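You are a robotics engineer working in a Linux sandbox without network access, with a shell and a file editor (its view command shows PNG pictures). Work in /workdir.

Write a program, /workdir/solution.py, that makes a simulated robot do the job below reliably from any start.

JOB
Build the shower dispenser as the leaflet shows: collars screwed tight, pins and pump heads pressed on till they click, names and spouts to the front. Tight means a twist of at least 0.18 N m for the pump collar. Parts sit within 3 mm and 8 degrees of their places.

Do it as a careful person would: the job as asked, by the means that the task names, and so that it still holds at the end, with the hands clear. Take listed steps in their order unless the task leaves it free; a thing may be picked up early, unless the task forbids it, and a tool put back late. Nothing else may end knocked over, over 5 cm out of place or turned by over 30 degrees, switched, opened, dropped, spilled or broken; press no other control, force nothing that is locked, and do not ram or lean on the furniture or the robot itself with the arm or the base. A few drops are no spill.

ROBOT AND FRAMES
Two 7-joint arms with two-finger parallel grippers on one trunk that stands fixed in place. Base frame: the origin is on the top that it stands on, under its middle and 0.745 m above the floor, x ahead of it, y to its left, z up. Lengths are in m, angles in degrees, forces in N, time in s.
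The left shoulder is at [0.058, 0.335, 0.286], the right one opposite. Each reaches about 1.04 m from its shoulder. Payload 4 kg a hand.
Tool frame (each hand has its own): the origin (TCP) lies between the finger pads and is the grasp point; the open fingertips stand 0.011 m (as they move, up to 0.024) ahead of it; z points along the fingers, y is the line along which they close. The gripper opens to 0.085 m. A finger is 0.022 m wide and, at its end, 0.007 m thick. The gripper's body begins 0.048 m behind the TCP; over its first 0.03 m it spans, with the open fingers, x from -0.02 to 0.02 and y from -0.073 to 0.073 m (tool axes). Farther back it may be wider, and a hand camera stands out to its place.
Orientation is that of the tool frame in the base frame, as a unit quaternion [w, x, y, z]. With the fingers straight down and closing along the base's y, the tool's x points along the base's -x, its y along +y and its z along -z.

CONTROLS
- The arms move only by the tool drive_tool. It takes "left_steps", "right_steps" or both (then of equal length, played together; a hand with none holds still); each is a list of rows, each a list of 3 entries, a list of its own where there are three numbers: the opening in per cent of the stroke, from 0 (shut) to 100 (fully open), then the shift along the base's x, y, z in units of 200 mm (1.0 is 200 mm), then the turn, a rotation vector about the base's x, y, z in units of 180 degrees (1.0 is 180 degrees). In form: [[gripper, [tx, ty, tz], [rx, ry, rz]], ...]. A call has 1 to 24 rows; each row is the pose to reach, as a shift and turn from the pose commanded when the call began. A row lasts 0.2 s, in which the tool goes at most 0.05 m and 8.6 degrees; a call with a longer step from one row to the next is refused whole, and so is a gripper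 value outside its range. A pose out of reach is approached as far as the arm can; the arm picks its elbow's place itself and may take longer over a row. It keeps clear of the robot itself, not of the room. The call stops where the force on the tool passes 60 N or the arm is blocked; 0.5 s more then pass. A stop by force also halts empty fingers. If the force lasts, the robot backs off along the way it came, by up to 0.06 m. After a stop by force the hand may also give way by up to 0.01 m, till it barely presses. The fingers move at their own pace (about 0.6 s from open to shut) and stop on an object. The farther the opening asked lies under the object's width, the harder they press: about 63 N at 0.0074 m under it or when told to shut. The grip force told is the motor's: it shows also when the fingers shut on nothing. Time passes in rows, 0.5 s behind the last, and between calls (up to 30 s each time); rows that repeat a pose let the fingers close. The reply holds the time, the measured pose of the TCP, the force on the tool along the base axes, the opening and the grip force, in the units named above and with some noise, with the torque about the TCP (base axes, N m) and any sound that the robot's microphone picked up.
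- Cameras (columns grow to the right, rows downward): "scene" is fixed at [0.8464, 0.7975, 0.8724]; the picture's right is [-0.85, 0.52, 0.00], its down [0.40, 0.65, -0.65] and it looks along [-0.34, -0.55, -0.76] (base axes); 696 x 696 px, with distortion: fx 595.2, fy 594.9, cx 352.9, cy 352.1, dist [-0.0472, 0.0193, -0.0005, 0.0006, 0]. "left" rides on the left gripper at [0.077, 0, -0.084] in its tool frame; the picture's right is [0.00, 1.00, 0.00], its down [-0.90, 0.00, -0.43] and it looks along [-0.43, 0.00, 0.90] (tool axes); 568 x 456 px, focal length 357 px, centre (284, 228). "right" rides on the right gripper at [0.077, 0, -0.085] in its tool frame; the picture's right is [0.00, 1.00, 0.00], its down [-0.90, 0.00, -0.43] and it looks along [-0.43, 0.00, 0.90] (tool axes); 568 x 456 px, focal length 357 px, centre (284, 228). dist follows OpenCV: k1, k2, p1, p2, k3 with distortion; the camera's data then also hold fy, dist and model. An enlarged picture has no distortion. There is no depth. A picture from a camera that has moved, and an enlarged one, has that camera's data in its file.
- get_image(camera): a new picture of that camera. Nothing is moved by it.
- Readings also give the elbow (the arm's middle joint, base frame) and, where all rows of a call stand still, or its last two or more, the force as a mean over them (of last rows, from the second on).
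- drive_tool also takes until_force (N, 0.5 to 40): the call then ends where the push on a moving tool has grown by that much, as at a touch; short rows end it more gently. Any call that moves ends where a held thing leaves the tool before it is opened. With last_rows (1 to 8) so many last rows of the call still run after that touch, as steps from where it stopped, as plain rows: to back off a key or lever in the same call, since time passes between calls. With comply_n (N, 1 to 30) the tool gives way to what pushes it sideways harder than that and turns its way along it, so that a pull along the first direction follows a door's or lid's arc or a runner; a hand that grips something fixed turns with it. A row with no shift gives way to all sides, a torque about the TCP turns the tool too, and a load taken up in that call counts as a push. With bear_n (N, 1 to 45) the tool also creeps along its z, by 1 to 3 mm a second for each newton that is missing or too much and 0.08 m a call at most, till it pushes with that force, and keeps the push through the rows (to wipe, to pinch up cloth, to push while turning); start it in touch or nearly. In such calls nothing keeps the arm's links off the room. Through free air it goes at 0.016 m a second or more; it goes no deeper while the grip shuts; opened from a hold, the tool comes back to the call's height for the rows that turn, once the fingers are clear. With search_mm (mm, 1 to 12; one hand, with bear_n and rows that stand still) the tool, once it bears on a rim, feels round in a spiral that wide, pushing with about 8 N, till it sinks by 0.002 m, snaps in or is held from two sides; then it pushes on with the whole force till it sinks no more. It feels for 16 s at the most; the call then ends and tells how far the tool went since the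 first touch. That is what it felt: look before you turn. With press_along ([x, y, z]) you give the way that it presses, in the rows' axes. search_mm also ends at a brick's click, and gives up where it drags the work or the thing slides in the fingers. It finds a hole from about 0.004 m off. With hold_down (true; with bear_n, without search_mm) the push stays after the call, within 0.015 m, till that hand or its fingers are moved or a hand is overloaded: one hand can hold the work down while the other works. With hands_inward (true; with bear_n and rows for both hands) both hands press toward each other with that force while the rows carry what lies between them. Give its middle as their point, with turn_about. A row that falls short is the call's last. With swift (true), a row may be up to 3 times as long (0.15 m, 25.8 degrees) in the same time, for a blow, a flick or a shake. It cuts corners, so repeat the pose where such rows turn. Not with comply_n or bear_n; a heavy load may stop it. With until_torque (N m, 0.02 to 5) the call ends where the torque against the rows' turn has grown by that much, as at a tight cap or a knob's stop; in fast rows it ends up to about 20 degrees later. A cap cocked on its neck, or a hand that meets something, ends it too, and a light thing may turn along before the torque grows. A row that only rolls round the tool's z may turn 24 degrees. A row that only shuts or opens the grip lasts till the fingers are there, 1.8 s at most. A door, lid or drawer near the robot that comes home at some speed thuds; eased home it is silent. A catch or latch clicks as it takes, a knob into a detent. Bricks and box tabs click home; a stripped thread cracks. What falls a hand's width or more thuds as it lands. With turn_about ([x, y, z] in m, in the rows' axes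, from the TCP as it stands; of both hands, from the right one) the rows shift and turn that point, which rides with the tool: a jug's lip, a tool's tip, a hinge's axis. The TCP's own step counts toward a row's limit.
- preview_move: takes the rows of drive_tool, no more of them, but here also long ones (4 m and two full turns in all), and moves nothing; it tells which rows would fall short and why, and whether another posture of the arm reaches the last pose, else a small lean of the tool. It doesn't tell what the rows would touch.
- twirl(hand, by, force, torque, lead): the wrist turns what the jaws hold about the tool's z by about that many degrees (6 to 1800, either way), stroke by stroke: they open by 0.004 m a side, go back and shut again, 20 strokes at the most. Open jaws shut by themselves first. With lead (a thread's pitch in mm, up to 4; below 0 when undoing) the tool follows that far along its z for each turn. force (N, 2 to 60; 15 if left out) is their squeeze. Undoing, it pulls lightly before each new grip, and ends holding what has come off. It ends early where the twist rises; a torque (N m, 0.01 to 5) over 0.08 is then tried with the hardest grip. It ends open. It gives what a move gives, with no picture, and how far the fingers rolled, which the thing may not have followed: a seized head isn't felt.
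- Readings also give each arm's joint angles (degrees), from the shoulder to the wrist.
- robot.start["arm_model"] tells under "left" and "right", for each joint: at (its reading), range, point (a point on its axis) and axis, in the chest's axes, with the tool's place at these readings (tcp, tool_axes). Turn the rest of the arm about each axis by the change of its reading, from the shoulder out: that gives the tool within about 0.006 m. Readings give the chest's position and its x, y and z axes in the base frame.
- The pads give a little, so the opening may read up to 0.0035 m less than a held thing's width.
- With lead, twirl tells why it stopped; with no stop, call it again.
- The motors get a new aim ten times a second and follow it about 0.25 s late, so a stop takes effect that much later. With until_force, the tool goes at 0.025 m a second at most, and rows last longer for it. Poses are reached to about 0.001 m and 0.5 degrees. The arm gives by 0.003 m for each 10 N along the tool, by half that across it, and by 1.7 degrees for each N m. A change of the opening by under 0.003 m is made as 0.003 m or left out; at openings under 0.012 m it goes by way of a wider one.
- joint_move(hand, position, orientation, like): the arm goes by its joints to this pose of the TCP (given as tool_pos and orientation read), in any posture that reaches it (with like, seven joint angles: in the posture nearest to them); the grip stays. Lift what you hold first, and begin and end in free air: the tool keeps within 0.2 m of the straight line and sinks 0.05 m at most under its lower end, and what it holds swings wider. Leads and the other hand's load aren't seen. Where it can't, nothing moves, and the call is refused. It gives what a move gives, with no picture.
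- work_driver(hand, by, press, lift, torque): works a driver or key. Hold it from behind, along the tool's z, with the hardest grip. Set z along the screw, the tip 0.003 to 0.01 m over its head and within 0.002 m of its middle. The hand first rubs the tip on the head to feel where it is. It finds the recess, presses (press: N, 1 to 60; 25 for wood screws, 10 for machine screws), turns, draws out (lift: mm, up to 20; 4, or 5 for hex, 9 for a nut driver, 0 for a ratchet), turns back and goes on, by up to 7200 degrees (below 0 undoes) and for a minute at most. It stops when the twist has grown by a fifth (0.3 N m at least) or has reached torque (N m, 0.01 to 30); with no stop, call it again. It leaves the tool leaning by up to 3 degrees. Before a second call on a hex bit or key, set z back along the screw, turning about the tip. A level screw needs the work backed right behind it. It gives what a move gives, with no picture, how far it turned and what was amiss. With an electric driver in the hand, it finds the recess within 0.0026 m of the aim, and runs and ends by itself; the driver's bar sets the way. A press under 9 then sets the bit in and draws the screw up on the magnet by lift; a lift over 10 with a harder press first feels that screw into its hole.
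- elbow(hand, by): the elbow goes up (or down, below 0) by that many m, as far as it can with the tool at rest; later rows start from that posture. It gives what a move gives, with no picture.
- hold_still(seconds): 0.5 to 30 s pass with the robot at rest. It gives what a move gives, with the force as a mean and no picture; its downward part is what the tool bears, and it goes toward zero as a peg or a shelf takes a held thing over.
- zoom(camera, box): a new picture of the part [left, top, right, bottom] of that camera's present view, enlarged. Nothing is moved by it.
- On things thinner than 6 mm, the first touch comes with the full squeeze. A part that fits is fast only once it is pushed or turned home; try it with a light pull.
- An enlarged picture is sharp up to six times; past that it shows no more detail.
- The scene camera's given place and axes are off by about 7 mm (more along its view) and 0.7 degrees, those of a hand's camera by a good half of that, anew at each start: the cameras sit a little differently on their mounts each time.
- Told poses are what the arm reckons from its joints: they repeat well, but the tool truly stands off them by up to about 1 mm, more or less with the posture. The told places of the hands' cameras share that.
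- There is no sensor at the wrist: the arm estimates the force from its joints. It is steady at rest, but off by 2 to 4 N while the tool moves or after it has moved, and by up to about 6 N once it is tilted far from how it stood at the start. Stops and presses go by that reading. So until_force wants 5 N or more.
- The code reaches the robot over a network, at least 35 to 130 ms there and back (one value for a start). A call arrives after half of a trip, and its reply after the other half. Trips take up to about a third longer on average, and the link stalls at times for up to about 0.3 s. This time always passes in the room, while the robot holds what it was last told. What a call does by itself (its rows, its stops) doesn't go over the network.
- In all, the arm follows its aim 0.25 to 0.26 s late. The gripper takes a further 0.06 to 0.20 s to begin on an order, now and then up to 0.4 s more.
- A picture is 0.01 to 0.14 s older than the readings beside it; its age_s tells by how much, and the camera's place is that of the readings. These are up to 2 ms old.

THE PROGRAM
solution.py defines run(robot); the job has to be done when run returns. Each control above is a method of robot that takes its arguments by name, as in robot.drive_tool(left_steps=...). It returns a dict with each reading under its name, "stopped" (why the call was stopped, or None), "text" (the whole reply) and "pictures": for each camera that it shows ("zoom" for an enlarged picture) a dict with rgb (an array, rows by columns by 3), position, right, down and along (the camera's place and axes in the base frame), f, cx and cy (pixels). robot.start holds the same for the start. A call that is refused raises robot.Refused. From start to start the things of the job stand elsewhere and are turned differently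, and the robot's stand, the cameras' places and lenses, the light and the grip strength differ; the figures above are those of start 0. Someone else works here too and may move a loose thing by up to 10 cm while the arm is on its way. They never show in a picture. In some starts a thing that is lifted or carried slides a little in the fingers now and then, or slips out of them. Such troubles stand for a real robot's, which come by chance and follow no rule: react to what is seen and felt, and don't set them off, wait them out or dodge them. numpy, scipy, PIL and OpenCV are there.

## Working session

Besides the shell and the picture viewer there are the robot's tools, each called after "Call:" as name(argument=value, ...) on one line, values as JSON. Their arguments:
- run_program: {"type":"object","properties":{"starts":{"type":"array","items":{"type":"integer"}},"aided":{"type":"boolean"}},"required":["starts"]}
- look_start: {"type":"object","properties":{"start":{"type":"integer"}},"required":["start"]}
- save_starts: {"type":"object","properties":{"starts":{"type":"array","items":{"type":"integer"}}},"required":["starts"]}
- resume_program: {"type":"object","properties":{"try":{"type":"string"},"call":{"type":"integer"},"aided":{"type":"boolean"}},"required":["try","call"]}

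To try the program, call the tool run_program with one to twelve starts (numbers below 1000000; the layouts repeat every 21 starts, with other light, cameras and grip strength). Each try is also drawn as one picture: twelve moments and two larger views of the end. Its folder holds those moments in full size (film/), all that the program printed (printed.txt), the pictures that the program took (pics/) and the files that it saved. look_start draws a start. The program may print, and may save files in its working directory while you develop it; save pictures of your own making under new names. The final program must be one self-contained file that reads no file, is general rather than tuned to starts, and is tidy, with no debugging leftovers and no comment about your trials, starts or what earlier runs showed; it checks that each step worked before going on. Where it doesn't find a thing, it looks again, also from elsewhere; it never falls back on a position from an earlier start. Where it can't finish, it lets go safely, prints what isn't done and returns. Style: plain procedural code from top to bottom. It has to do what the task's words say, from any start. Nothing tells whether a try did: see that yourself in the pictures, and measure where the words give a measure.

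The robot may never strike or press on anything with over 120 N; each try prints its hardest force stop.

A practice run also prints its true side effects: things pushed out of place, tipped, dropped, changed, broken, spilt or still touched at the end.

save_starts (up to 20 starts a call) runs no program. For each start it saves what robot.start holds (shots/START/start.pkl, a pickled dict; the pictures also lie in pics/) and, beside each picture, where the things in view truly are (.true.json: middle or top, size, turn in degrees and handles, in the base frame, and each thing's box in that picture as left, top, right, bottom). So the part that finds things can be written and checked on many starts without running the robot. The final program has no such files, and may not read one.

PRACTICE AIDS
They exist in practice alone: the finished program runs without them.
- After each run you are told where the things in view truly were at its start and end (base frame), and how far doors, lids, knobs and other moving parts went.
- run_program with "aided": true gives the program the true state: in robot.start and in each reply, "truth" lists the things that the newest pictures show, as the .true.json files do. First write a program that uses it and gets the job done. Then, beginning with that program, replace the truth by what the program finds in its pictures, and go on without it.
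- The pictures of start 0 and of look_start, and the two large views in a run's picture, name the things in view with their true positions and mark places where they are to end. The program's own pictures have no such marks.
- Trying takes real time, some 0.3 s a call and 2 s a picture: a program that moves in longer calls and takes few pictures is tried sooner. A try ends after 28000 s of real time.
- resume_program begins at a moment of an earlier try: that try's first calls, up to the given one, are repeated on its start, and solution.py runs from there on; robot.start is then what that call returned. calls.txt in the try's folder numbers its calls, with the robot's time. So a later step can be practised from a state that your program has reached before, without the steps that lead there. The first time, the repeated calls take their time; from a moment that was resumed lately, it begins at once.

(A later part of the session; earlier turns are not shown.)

```bash
cd /workdir && grep -n -E "collar of the blue|look_from|TRUTH" runs/024_start45/log.txt | head -44 | sed -E 's/ of the//; s/  +/ /g' | cut -c1-150; grep -E "empty tube|tube" runs/024_start57/log.txt | head -8 | cut -c1-150; grep -E " snap left" runs/024_start57/log.txt | awk '$1>378 && $1<400'
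```

```text
15: 27 38.6 look_from [502.61 196.38 61.11] 300 0 -> left cpu0.1
63: 47 44.5 recognise collar blue bottle scene [650.67 410.74 12. ] 18.25 -> (0.49,way2,W[ 187.1 191.8 14.5 -179.8 88.6 -78.1]) cpu0.3
65: 48 44.5 recognise collar blue bottle scene [653.42 29.87 12. ] 18.25 -> (0.54,way2,W[ 185.4 -166.5 14.5 0.6 89.9 158.3]) cpu0.3
67: 49 44.5 recognise collar blue bottle scene [515.92 307.62 24. ] 18.25 -> (0.00,None,None) cpu0.4
69: 50 44.5 recognise collar blue bottle scene [572.3 324.12 20. ] 18.25 -> (0.55,way2,W[ 89.8 124.9 14.5 -95.1 90. 167.2]) cpu0.4
71: 51 44.5 recognise collar blue bottle scene [363.3 310.37 8. ] 18.25 -> (0.00,None,None) cpu0.3
73: 52 44.5 recognise collar blue bottle scene [735.92 95.87 14.5 ] 18.25 -> (0.41,way2,W[ 245.3 -104.8 2.5 0.9 90. -15.9]) cpu0.3
75: 53 44.5 recognise collar blue bottle scene [359.17 424.49 14.5 ] 18.25 -> (0.00,None,None) cpu0.3
77: 54 44.5 recognise collar blue bottle scene [355.05 324.12 14.5 ] 18.25 -> (0.00,None,None) cpu0.3
79: 55 44.5 recognise collar blue bottle scene [ 595.67 -142.01 26.5 ] 18.25 -> (0.22,way2,W[ 108.6 -338.8 14.5 171.9 89.6 92.8]) cpu0.3
80: 55 44.5 seek collar blue bottle scene arr(36, 3) -> False cpu15.7
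97: 61 44.5 recognise collar blue bottle scene [ 440.3 -447.26 12. ] 18.25 -> (0.64,way2,W[ -42.6 -640.2 2.5 5.6 90. -16.2]) cpu0.4
99: 62 44.5 recognise collar blue bottle scene [ 377.05 -436.26 12. ] 18.25 -> (0.55,way0,W[-108.5 -654.9 -12. 0. -0. 0.2]) cpu0.4
101: 63 44.5 recognise collar blue bottle scene [ 443.05 -437.63 8. ] 18.25 -> (0.63,way2,W[ -44. -643.6 2.5 -1.3 89.9 -23.1]) cpu0.4
103: 64 44.5 recognise collar blue bottle scene [224.42 528.99 8. ] 18.25 -> (0.55,way2,W[-269.8 323.7 2.5 -0.2 89.9 -67.7]) cpu0.4
105: 65 44.5 recognise collar blue bottle scene [ 452.67 -429.38 14.5 ] 18.25 -> (0.58,way0,W[ -40.8 -650.8 -12. -0. 0. -0. ]) cpu0.4
107: 66 44.5 recognise collar blue bottle scene [207.92 519.37 14.5 ] 18.25 -> (0.54,way2,W[-269.7 323.7 2.5 0. 89.8 -67.6]) cpu0.4
109: 67 44.5 recognise collar blue bottle scene [539.3 787.49 14.5 ] 18.25 -> (0.00,None,None) cpu0.3
110: 67 44.5 seek collar blue bottle scene arr(36, 3) -> False cpu15.2
114: 69 44.5 recognise collar blue bottle scene [515.92 307.62 24. ] 18.25 -> (0.00,None,None) cpu0.4
116: 70 44.5 recognise collar blue bottle scene [570.92 322.74 24. ] 18.25 -> (0.56,way2,W[ 89.7 125. 14.5 -1.5 89.1 -98.8]) cpu0.4
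118: 71 44.5 recognise collar blue bottle scene [348.17 326.87 12. ] 18.25 -> (0.00,None,None) cpu0.3
120: 72 44.5 recognise collar blue bottle scene [382.55 453.37 8. ] 18.25 -> (0.00,None,None) cpu0.7
122: 73 44.5 recognise collar blue bottle scene [363.3 310.37 8. ] 18.25 -> (0.00,None,None) cpu0.3
124: 74 44.5 recognise collar blue bottle scene [735.92 95.87 14.5 ] 18.25 -> (0.41,way2,W[ 245.2 -105. 2.5 179.7 89.9 162.9]) cpu0.3
126: 75 44.5 recognise collar blue bottle scene [359.17 424.49 14.5 ] 18.25 -> (0.00,None,None) cpu0.3
128: 76 44.5 recognise collar blue bottle scene [ 595.67 -142.01 26.5 ] 18.25 -> (0.21,way2,W[ 108.8 -339. 14.5 174.2 89.5 94.1]) cpu0.4
129: 76 44.5 seek collar blue bottle scene arr(36, 3) 0.72 False -> False cpu17.0
131: 77 44.5 recognise collar blue bottle scene [ 440.3 -447.26 12. ] 18.25 -> (0.64,way2,W[ -42.6 -640.2 2.5 2.2 90. -19.6]) cpu0.4
133: 78 44.5 recognise collar blue bottle scene [ 377.05 -436.26 12. ] 18.25 -> (0.56,way2,W[ -97.5 -645.3 2.5 179.4 89.9 -26.3]) cpu0.4
135: 79 44.5 recognise collar blue bottle scene [ 443.05 -437.63 8. ] 18.25 -> (0.64,way2,W[ -43.1 -639.9 2.5 -179.8 88.7 159.8]) cpu0.4
137: 80 44.5 recognise collar blue bottle scene [224.42 528.99 8. ] 18.25 -> (0.52,way2,W[-269.8 323.7 2.5 -0.1 89.8 -67.8]) cpu0.4
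139: 81 44.5 recognise collar blue bottle scene [ 452.67 -429.38 14.5 ] 18.25 -> (0.59,way1,W[ -38.5 -649.2 8. -180. 0. -179.9]) cpu0.4
141: 82 44.5 recognise collar blue bottle scene [207.92 519.37 14.5 ] 18.25 -> (0.54,way2,W[-269.8 323.7 2.5 -0.3 89.9 -67.8]) cpu0.4
143: 83 44.5 recognise collar blue bottle scene [539.3 787.49 14.5 ] 18.25 -> (0.00,None,None) cpu0.3
144: 83 44.5 seek collar blue bottle scene arr(36, 3) 0.72 False -> False cpu15.7
146: 84 170.1 look_from [484.3 209.99 12. ] 380 0 -> left cpu0.1
149: 87 171.1 recognise collar blue bottle left [564.05 315.87 24. ] 18.25 -> (0.00,None,None) cpu0.4
151: 88 171.1 recognise collar blue bottle left [564.05 109.62 24. ] 18.25 -> (0.00,None,None) cpu0.4
153: 89 171.1 recognise collar blue bottle left [525.55 308.99 24. ] 18.25 -> (0.00,None,None) cpu0.4
155: 90 171.1 recognise collar blue bottle left [334.42 207.24 8. ] 18.25 -> (0.00,None,None) cpu0.3
157: 91 171.1 recognise collar blue bottle left [346.8 329.62 14.5 ] 18.25 -> (0.00,None,None) cpu0.2
159: 92 171.1 recognise collar blue bottle left [555.8 310.37 26.5 ] 18.25 -> (0.00,None,None) cpu0.4
161: 93 171.1 recognise collar blue bottle left [573.67 -54.01 26.5 ] 18.25 -> (0.40,way2,W[ 96.7 -258.1 14.5 -179.6 87.8 -169. ]) cpu0.2
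  54   45.3     recognise empty tube scene [649.05  16.25  24.  ] 11.78 -> (0.55,way0,W[ 173.2 -187.2    0.    -0.    -0.     0.3]) cpu0.1
  54   45.3    seek empty tube scene arr(36, 3) -> False cpu0.5
  54   45.3    seek empty tube scene arr(36, 3) -> False cpu0.0
  54   45.3   survey (empty tube) -> None cpu0.6
  54   45.3  empty tube None [] True
 379  473.2  snap left #115 f357
 382  476.8   snap left #116 f834
 389  501.9   snap left #117 f814
 390  501.9  snap left #118 f357
 393  505.4   snap left #119 f806
```

```bash
cd /workdir; ls; wc -l dev/p*.py
```

```text
dev
leaf.png
m.png
m1.png
ov.py
ov1.png
ov2.png
ov3.png
pics
rect.py
runs
shots
solution.py
start0
     9 dev/p0_head.py
   211 dev/p1_geom.py
   145 dev/p2_parts.py
   164 dev/p3_fit.py
   135 dev/p3b_search.py
   113 dev/p4_arm.py
   244 dev/p5_move.py
   433 dev/p6_look.py
   196 dev/p7_plan.py
   462 dev/p8_work.py
   102 dev/p9_run.py
  2214 total
```

```bash
cd /workdir; cat dev/p6_look.py
```

```text
# ---------------------------------------------------------------- looking

LENSES = {}
CASTS = {}
MAT_COLOUR = np.array([-0.085, 0, -0.085])
PLAIN, CERTAIN, SURE, DOUBTFUL, LIKELY = 0.86, 0.8, 0.72, 0.62, 0.55


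def lens(name):
    """A camera's whole view as the camera stands now, without a new picture."""
    return dict(LENSES[name], told=tool(name) @ MOUNT) if name in HANDS else LENSES[name]


def white_balance(view):
    """Note a camera's colour cast by how it has shown the bare mat so far."""
    casts = CASTS.setdefault(view['name'], [])
    if len(view['mat']) > 250:
        colour = np.median(np.log(sample(view['rgb'], view['mat']) + 6.0), 0)
        casts.append(np.clip(colour - colour[1] - MAT_COLOUR, -0.12, 0.12))
    if casts:
        view['cast'] = np.median(casts, 0)


def snap(name, points=None):
    """A new picture without distortion: the part of the view round the points, or all of it."""
    if not STATE['steady']:
        command('hold_still', seconds=0.5)
    whole = lens(name)
    size = np.array(whole['rgb'].shape[1::-1], float)
    middle, half = size / 2, size / 2
    if points is not None:
        pixels = np.clip(project(whole, points), 0, size)
        half = size / 2 * np.clip((np.ptp(pixels, axis=0) / size).max() + 0.04, 1 / 6, 1)
        middle = np.clip((pixels.min(0) + pixels.max(0)) / 2, half, size - half)
    window = np.r_[middle - half, middle + half].round().astype(int).tolist()
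    view = as_view(command('zoom', camera=name, box=window)['pictures']['zoom'], name)
    if name in HANDS:
        view['tool'] = frame(tool(name)[:3, 3], view['told'][:3, :3] @ MOUNT[:3, :3].T)
        view.update(told=view['tool'] @ MOUNT, blockers=[(fingers(width(name)), view['tool'])])
    else:
        view['blockers'] = arm_solids('left') + arm_solids('right') + robot_feet()
    if 'mat' in FIXED:
        h, w = view['rgb'].shape[:2]
        pixels = lattice(range(6, w, 12), range(6, h, 12))
        ground = on_level(view, pixels, MAT_TOP + 1)
        bare = depth_in(MAT['solids'][0], apply(inverse(FIXED['mat'][1]), ground) - [0, 0, 3]) > 0
        view['mat'] = pixels[bare & ~covered(view, ground, standing())]
        white_balance(view)
    return view


def around(body, T, margin=6):
    """The corners of a box round a shape."""
    return apply(T, corners(body, margin))


def correct_eye(view, seen, true):
    """Set a camera's mount right by a thing that it saw at one pose and that truly has another."""
    EYES[view['name']] = inverse(view['told']) @ true @ inverse(seen) @ camera(view)


def calibrate(hand):
    """Find how a hand's camera sits, from where it sees the finger pads at three openings."""
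    pairs = []
    for opening in (30, 58, STROKE):
        set_opening(hand, opening)
        shown = pads(width(hand))
        view = snap(hand, around(shown, tool(hand), 5))
        pairs.append((dict(view, blockers=[]), pads(width(hand))))
    T = view['tool']
    shifts = lattice(np.arange(-12, 13), np.arange(-12, 13), np.arange(-12, 13, 2)) @ camera(view)[:3, :3].T
    scores = sum(scan(shot, shown, T, shifts, 0.8) for shot, shown in pairs[1:])
    trials = [fit(pairs, shift(*shifts[k]) @ T, (8, 8, 8, 0.5, 0.5, 0.5), (1.5, 1.2, 1, 0.6, 0.4), prior=T) for k in np.argsort(-scores)[:8]]
    seen, share, _ = fit(pairs, max(trials, key=lambda t: t[1])[0], (8, 8, 8, 1, 1, 1), (1, 0.7, 0.5, 0.4, 0.3, 0.3, 0.3), prior=T)
    correct_eye(view, seen, T)
    return share > 0.55


def viewpoints(hand, point, distance, part):
    """Tool poses from which the hand's camera looks at a point, the easiest to reach first; a part there should not be hidden."""
    world, found, leans = obstacles(hand), [], (20, 0, 35)
    for lean, yaw in itertools.product(leans, range(0, 360, 30)):
        T = shift(*point) @ turn('z', yaw) @ DOWN @ turn('y', lean) @ inverse(MOUNT @ shift(0, 0, distance))
        q, cost = postures(hand, T)
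        if len(q) and clearance(np.vstack([placed(hand_cloud(STROKE)[::3], [T]), arm_cloud(hand, q[0])]), world) > 15:
            eye = dict(name=hand, told=T @ MOUNT, blockers=[])
            if not covered(eye, np.array([point]) + [0, 0, 30], [FIXED['leaflet']])[0]:
                blocked = covered(eye, apply(part['pose'], part['body']['P']), standing(part)).mean() if part else 0
                found.append((cost[0] + np.abs(q[0] - joints(hand)).max() / 100 + leans.index(lean) * 0.7 + 6 * blocked, T))
    return [T for _, T in sorted(found, key=first)]


def look_from(point, distance, skip=0, part=None):
    """Bring a hand's camera over a point, passing over the easiest views if told to. Gives the hand, or None."""
    for hand in sorted(HANDS, key=lambda h: abs(np.linalg.norm(ARMS[h]['shoulder'][:2] - point[:2]) - 450) - 150 * (h == STATE['busy'])):
        poses = viewpoints(hand, point, distance, part)
        for T in (poses[skip:] + poses[:skip])[:3]:
            if use(hand) and travel(hand, T):
                open_to(hand, STROKE)
                return hand
    return None


def use(hand):
    """Make a hand the working one, and park the other."""
    STATE['busy'] = hand
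    return park(HANDS[hand == 'left'])


def levelled(T):
    return shift(T[0, 3], T[1, 3], MAT_TOP) @ turn('z', heading(T[:, 0]))


def set_base(T):
    WORK[:] = T
    FIXED['base'] = BASE['solids'] + STOPS, T


WORK = np.eye(4)


def find_workplace():
    """Find the mat, the dispenser's base and the leaflet, and set the scene camera right by the base."""
    view = snap('scene')
    score, mat = search(view, MAT, 'mat', shift(0, 0, MAT_TOP), about_z(range(0, 180, 3)), np.array([400.0, 0]), 550)
    if score < 0.5:
        return False
    mat = fit([(view, MAT)], mat, (30, 30, 0, 0, 0, 5), (15, 10, 6, 4, 3))[0]
    near = snap('scene', around(MAT, mat, 0) * [0.6, 0.6, 1] + apply(mat, MAT['core']) * [0.4, 0.4, 0])
    tries = []
    for way in (mat, mat @ shift(*MAT['core']) @ turn('z', 180) @ shift(*-MAT['core'])):
        T = search(near, BASE, 'paper', shift(0, 0, MAT_TOP), about_z(heading(way[:, 0]) + np.arange(-12, 13, 4)), apply(way, BASE['core']), 60)[1]
        if T is not None:
            T = fit([(near, BASE)], T, (9, 9, 0, 0, 0, 3), (4, 3, 2, 2, 1.5, 1))[0]
            tries.append((agreement(near, BASE, 'paper', T), way, T))
    score, mat, seen = max(tries, key=first, default=(0, None, None))
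    if score < LIKELY:
        return False
    close = snap('scene', around(BASE, seen))
    seen = fit([(close, BASE)], align(close, BASE, seen, 1.2, (-1, 0, 1)), (9, 9, 20, 1, 1, 2), (2, 2, 1.5, 1.2, 1, 0.7, 0.5, 0.5))[0]
    set_base(seen)
    FIXED['mat'] = MAT['solids'], mat
    if not find_leaflet(view):
        return False
    for attempt in range(3):
        hand = look_from(apply(WORK, BASE['core']), 300, 3 * attempt)
        if hand:
            above = snap(hand, around(BASE, WORK, 25))
            T = search(above, BASE, 'paper', shift(0, 0, MAT_TOP), about_z(heading(WORK[:, 0]) + np.arange(-4, 5, 2)), apply(WORK, BASE['core']), 45)[1]
            if T is not None:
                T = align(above, BASE, align(above, BASE, T, 2, (-2, -1, 0, 1, 2)), 0.8, (-0.5, 0, 0.5))
                T = fit([(above, BASE)], T, (9, 9, 2, 0.1, 0.1, 3), (2, 1.5, 1.2, 1, 0.7, 0.5, 0.4))[0]
                if agreement(above, BASE, 'paper', T) > LIKELY:
                    break
    else:
        return False
    set_base(levelled(T))
    correct_eye(close, seen, WORK)
    mat = shift(*(WORK @ inverse(seen) @ mat)[:2, 3], MAT_TOP) @ turn('z', heading(WORK[:, 0]))
    FIXED['mat'] = MAT['solids'], fit([(view, MAT)], mat, (20, 20, 0, 0, 0, 3), (12, 8, 5, 3, 2))[0]
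    return find_leaflet(view)


def find_leaflet(view):
    FIXED.pop('leaflet', None)
    score, T = search(view, LEAFLET, 'paper', LEANING, about_z(heading(WORK[:, 0]) + np.arange(-24, 25, 2)), apply(WORK, [-200, 0, 0]), 140)
    if score < 0.5:
        return False
    FIXED['leaflet'] = [box(-14, 3, -214, 214, -5, 302)], fit([(view, LEAFLET)], T, (20, 20, 0, 0, 0, 5), (10, 7, 5, 4, 3))[0]
    return True


def headings(part, way, step=7.5):
    """The turns about the vertical under which a part that lies in this way looks different."""
    if abs(way['pose'][2, 2]) < 0.99:
        return np.arange(0, 360, step)
    return np.arange(0, 360 / part['turns'], step) if part['turns'] else [0]


def colour_of(part, way):
    return 'wood' if way['by_holder'] else part['colour']


def rating(view, part, way, T, others):
    """How well a part that lies in a way at T agrees with a view, and what share of it the view shows."""
    score = agreement(view, way['body'], colour_of(part, way), T, others)
    ring = unit(lattice((-2, -1, 1, 2), (-2, -1, 1, 2), [0]))
    if way['by_holder']:
        score *= 1 - 0.5 * sample(likeness(view, 'wood'), project(view, apply(T, 4 * ring + [0, 0, 5]))).mean()
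    if part['kind'] == 'head' and T[2, 2] > 0.8:
        middle, rim = (np.median(sample(view['rgb'], project(view, apply(T, r * ring + [0, 0, 18])))) + 6 for r in (2, 8))
        score *= 0.7 + 0.3 * ramp(middle / rim, 0.55, 0.75)
    if part['colour'] == 'white' and way is part['anyhow']:
        inner = apply(T, 0.7 * part['body']['P'][::5] + 0.3 * part['core'])
        score *= ramp(sample(likeness(view, 'white'), project(view, inner)).mean(), 0.2, 0.6)
    return score, share_shown(view, way['body'], T, others)


def doubt(view, part, T):
    """What it takes off a part's agreement at T that the view shows other, known things there."""
    rest_of_kit = [p for p in PARTS if p is not part and p['pose'] is not None]
    core, others = apply(T, part['core']), standing(part)
    for twin in rest_of_kit:
        if (twin['kind'], twin['colour']) == (part['kind'], part['colour']) and np.linalg.norm(on_level(view, project(view, where(twin)), core[2]) - core) < 8:
            return 1.0
    if part['name'] not in view['like']:
        shapes = [(BASE, WORK), (MAT_RIM, FIXED['mat'][1])] + [(p['detail'], p['pose']) for p in rest_of_kit]
        view['like'][part['name']] = [np.vstack(column) for column in zip(*(edge_points(view, body, U, others)[1:3] for body, U in shapes))]
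    known, known_normal = view['like'][part['name']]
    pixels, normal = edge_points(view, part['body'], T, others)[1:3]
    scale, apart = view['f'] / np.linalg.norm(core - camera(view)[:3, 3]), pixels[:, None] - known
    same = (np.abs((apart * known_normal).sum(2)) < scale + 0.5) & (np.linalg.norm(apart, axis=2) < 2.2 * scale + 1) & (np.abs(normal @ known_normal.T) > 0.9)
    return 0.5 * max(np.average(same.any(1), weights=fair_shares(normal)) - 0.1, 0) if len(pixels) else 1.0


def leeway(part, way, T):
    """How far a fit may shift and turn a part that lies in a way."""
    lean = 4 if part['turns'] == 0 and abs(T[2, 2]) < 0.9 else 0.2
    return (5, 5, 6, 6, 6, 6) if way is part['anyhow'] else (5, 5, 0.4 if part['size'] > 100 else 0.1, lean, lean, 8)


def refine(view, part, way, T, others):
    """Fit a part that lies in the given way to a view, from near its pose. Gives how well it agrees, and the pose."""
    body, spread, reaches = way['body'], leeway(part, way, T), (1.2, 0.9, 0.6, 0.4)
    if way is part['anyhow']:
        rough = [(silhouette(view, part['colour']), body)]
        for reach in np.geomspace(part['size'] / 14, 1.2, 4):
            T = fit(rough, T, spread, (reach, reach), others)[0]
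    else:
        yaws = np.arange(-4, 5) * np.clip(200 / part['size'], 1, 2) if len(headings(part, way)) > 1 else (0,)
        T, reaches = align(view, body, T, max(part['size'] / 220, 0.5), yaws, others), (1.6,) + reaches
    T = fit([(view, body)], T, spread, reaches, others)[0]
    score, shown = rating(view, part, way, T, others)
    return score * ramp(shown, 0.15, 0.62), T


def recognise(part, view, spot, radius):
    """How a part lies that a view shows within radius of a spot: how well it agrees, the way of lying, and the pose."""
    others, best, pixel = standing(part), (0.0, None, None), project(view, spot)
    cloud, step = part_cloud(part), 2.5 if part['turns'] == 2 else 7.5
    firm = standing(*[p for p in PARTS if not p['done']])
    for way, level, fineness in itertools.product(part['rests'], (MAT_TOP, 0.0), (120, 190) if part['turns'] == 2 else (120,)):
        pose = raised(way['pose'], level)
        centre = on_level(view, pixel, apply(pose, part['core'])[2]) + (apply(pose, way['body']['core']) - apply(pose, part['core']))
        if level in (support(centre, -radius - 4), support(centre, radius + 4)):
            score, T = search(view, way['body'], colour_of(part, way), pose, about_z(headings(part, way, step)), centre, radius, others, fineness)
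            if score > 0.35:
                score, T = refine(view, part, way, T, others)
                points = placed(cloud, [T])
                score -= 0.04 * (way is not part['rests'][0]) + 0.2 * (level > support(apply(T, part['core']), 4)) + 0.07 * (clearance(points, others) < -4)
                if score > max(best[0], 0.4) and clearance(points, firm) > -4:
                    best = max(best, (score - doubt(view, part, T), way, T), key=first)
    return best


def leanings(part):
    """Turns that bring all the sides of a part to the top that look different."""
    turns = 4 if part['kind'] == 'plate' else part['turns']
    return [turn('y', tilt) @ turn('z', roll) for tilt in range(0, 181, 15)
            for roll in np.linspace(0, 360 / max(turns, 1), int(24 * np.sin(np.radians(tilt)) / turns) + 1 if turns else 1, endpoint=False)]


def tipped(part, T, axis, degrees):
    """The pose T turned about one of a part's axes through its core."""
    return T @ shift(*part['core']) @ turn(axis, degrees) @ shift(*-part['core'])


def unsteady(part, T, others):
    """How far a part at T floats over what is under it, and what its not resting there takes off its agreement."""
    points = apply(T, part_cloud(part, 3 + part['size'] / 60)[:, :3])
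    apart = distances(points, others + [TABLE])
    feet = points[apart < max(apart.min(), 0) + 4, :2] - apply(T, part['core'])[:2]
    overhang = -(feet @ unit(lattice(range(-2, 3), range(-2, 3))).T).max(0).min()
    return apart.min(), 0.2 * ramp(overhang, 3, 12)


def refine_anyhow(view, part, T, others):
    """Like refine, for a part that may lie at any slant; it has to rest on something and not be about to topple."""
    score, T = refine(view, part, part['anyhow'], T, others)
    floating = unsteady(part, T, others)[0]
    T = shift(*unit(T[:3, 3] - camera(view)[:3, 3]) * np.clip(floating, -10, 10)) @ T
    return score - 0.07 - 0.2 * ramp(abs(floating), 5, 20) - unsteady(part, T, others)[1] - (doubt(view, part, T) if score > 0.45 else 0), T


def weigh(views, part, way, T):
    """Fit a part that lies in a way to views from two sides. Gives how well it agrees with them, the way and the pose."""
    if way is None:
        return 0.0, None, None
    body, others, less = way['body'], standing(part), 0.03 * (way is not part['rests'][0])
    if way is part['anyhow']:
        shifts = np.vstack([np.outer(range(-30, 31), unit(apply(T, part['core']) - camera(view)[:3, 3])) for view in views])
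        T = shift(*shifts[sum(scan(view, body, T, shifts, 1, others) for view in views).argmax()]) @ T
    T = fit([(view, body) for view in views], T, leeway(part, way, T), (2.5, 2, 1.6, 1.2, 0.9, 0.6, 0.4), others)[0]
    if way is part['anyhow']:
        less = 0.06 + 0.2 * ramp(abs(unsteady(part, T, others)[0]), 5, 15)
    scores, shown = np.array([rating(view, part, way, T, others) for view in views]).T
    scores -= [doubt(view, part, T) for view in views]
    return scores @ shown / max(shown.sum(), 0.01) * ramp(shown.max(), 0.15, 0.55) - less, way, T


def recognise_anyhow(part, view, spot):
    """Like recognise, for a part that lies aslant on an edge or on other things."""
    others, leans = standing(part), np.array(leanings(part))
    starts = [search(view, part['body'], part['colour'], shift(*spot - part['core']), yaw @ leans, spot, 0.25 * part['size'], others, 45)[1]
              for yaw in about_z(range(0, 360, 15))]
    found = [(0.0, None)]
    for _ in range(3):
        found = sorted(found + [refine_anyhow(view, part, T, others) for T in starts if T is not None], key=first, reverse=True)
        if not 0.42 < found[0][0] < PLAIN:
            break
        leaders = [T for k, (_, T) in enumerate(found) if T is not None and all(gap(T, U)[1] > 5 for _, U in found[:k] if U is not None)][:3]
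        starts = [tipped(part, T, axis, 10 * side) for T in leaders for axis in 'xyz' for side in SIDES]
    return found[0][0], None if found[0][1] is None else part['anyhow'], found[0][1]


def read_label(part, view, T):
    """Of the four poses in which a name plate fills the same room as at T, the one that has its label where the view shows it."""
    eye, options = camera(view)[:3, 3], []
    before = WORK if part['pose'] is None else part['pose']
    for flip in (np.eye(4), turn('z', 180), turn('x', 180), turn('y', 180)):
        U = T @ shift(0, 0, 15) @ flip @ shift(0, 0, -15)
        facing = unit(apply(inverse(U), eye) - [0, 0, 15])[0]
        points = lattice([2.9 * np.sign(facing)], range(-15, 16, 2), LABEL_ROWS + [30 - z for z in LABEL_ROWS])
        pixels = project(view, apply(U, points))
        shown = in_picture(view, pixels) & ~covered(view, apply(U, points), standing(part) + [part['holder']] * bool(part['holder']))
        wrong = np.abs(1 - sample(likeness(view, part['colour']), pixels) - (facing > 0) * (points[:, 2] > 15))
        options.append((ramp(abs(facing), 0.15, 0.35) * np.mean(wrong * shown) + gap(U, before)[1] / 2000, U))
    return min(options, key=first)[1]


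def put_down(part, way, T, view=None):
    """Note that a part lies at T."""
    if way and way['holder'] and (not part['holder'] or way['holder'][0]['edges'] or gap(part['holder'][1], T)[0] < 15):
        part['holder'] = way['holder'], T
    if part['kind'] == 'bar' and T[2, 2] < 0:
        T = tipped(part, T, 'x', 180)
    if part['kind'] == 'trough' and view and T[2, 2] < -0.8:
        closed, hollow = (agreement(view, part['body'], 'white', U, standing(part)) for U in (T, tipped(part, T, 'x', 180)))
        if hollow > closed - 0.08:
            way, T = way if way is part['anyhow'] else part['rests'][0], tipped(part, T, 'x', 180)
    if part['turns'] == 0:
        level = unit(np.cross([0, 0, 1] if abs(T[2, 2]) < 0.98 else -WORK[:3, 0], T[:3, 2]))
        T = frame(T[:3, 3], np.column_stack([np.cross(level, T[:3, 2]), level, T[:3, 2]]))
    part.update(pose=read_label(part, view, T) if view and part['kind'] == 'plate' else T, rest=way)


def where(part):
    return apply(part['pose'], part['core'])


def candidates(part, way, view, spots):
    """The likeliest poses round the spots for a part that lies in a way, each with a rough score."""
    others, turns = standing(part), about_z(headings(part, way))
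    hits = [search(view, way['body'], colour_of(part, way), raised(way['pose'], c[2]), turns, c, TILE / 2, others) for c in spots]
    hits = [(score - doubt(view, part, T), T) for score, T in sorted(hits, key=first, reverse=True)[:9]
            if score > 0.42 and apply(inverse(WORK) @ T, part['core'])[0] < TABLE_FRONT]
    return [hit for hit in sorted(hits, key=first, reverse=True)[:5] if hit[0] > 0.38]


def landfall(part, view, point):
    """Where a part that is seen at a point comes to rest, going along the line of sight."""
    ray, world = unit(point - camera(view)[:3, 3]), standing(part) + [TABLE]
    need = min(part['body']['hi'] - part['body']['lo']) / 2 + 2
    steps = (point + t * ray for t in range(-30, 200, 3))
    return next((p for p in steps if clearance(np.array([[*p, need]]), world) < 0), point)


def sighting(part, close, score, way, T):
    """What a close view shows of a part; it counts for less at a spot where something else was taken for the part before."""
    errors = sum(np.linalg.norm(apply(T, part['core']) - spot) < 10 for spot in part['mistaken']) if way else 0
    return score - 0.12 * errors, way, T, close


def seek(part, view, spots, least=SURE, anyhow=False):
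    """Search a view for a part round the spots, and make sure of it in an enlarged picture. With anyhow, it may lie at any slant."""
    best, tried, hints = (least, None), [], []
    spots = spots[in_picture(view, project(view, spots), -view['f'] * 80 / camera(view)[2, 3])]
    for way in part['rests']:
        for score, T in candidates(part, way, view, spots) if best[0] < CERTAIN else ():
            core = apply(T, part['core'])
            hints += [(score - np.linalg.norm(core - part['lost_near']) / 2000, core)] if anyhow and not way['by_holder'] else []
            new = best[0] < CERTAIN and all(np.linalg.norm(core - c) > 0.2 * part['size'] for c in tried)
            if new and refine(view, part, way, T, standing(part))[0] > 0.4:
                tried.append(core)
                close = snap(view['name'], around(way['body'], T, 20))
                best = max(best, sighting(part, close, *recognise(part, close, core, min(0.4 * part['size'], 30))), key=first)
    tried = []
    for _, core in sorted(hints, key=first, reverse=True) if anyhow else ():
        core = landfall(part, view, core)
        if best[0] < CERTAIN and len(tried) < 3 and all(np.linalg.norm(core - c) > 0.25 * part['size'] for c in tried):
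            tried.append(core)
            close = snap(view['name'], core + (0.4 * part['size'] + 12) * lattice(SIDES, SIDES, SIDES))
            best = max(best, sighting(part, close, *recognise_anyhow(part, close, core)), key=first)
    if best[1] is not None:
        put_down(part, *best[1:])
    return best[1] is not None


TILE = 110.0


def tiles(centre, count):
    """Spots on the mat or the table, count of them to each side of a centre."""
    steps = range(-count, count + 1)
    return np.array([[*spot[:2], support(spot)] for spot in centre + TILE * lattice(steps, steps, [0])])


def over_dispenser():
    return apply(WORK, lattice((-20, 90), (-110, 0, 110), [95]))


def regions(anyhow):
    """Spots that cover the mat, and spots that cover the table round it; with anyhow also the top of the dispenser."""
    spots = tiles(WORK[:3, 3], 7)
    spots = spots[apply(inverse(WORK), spots)[:, 0] < TABLE_FRONT + 60]
    outside = -depth_in(MAT['solids'][0], apply(inverse(FIXED['mat'][1]), spots))
    return [spots[outside < 70]] + [over_dispenser()] * anyhow + [spots[(outside >= 70) & (outside < 290)]]


def overview():
    """The scene camera's view of the workplace, with the arms out of the way."""
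    for hand in HANDS:
        park(hand)
    return snap('scene', apply(WORK, lattice((-250, 220), (-560, 420), [0])))


def survey(parts):
    """Look for the parts with the scene camera, the big ones first."""
    view = overview()
    for spots in regions(False):
        for part in sorted(parts, key=lambda p: -np.prod(p['body']['hi'] - p['body']['lo']) * (1 + 9 * (p['kind'] == 'bottle'))):
            if part['pose'] is None:
                seek(part, view, spots)
```

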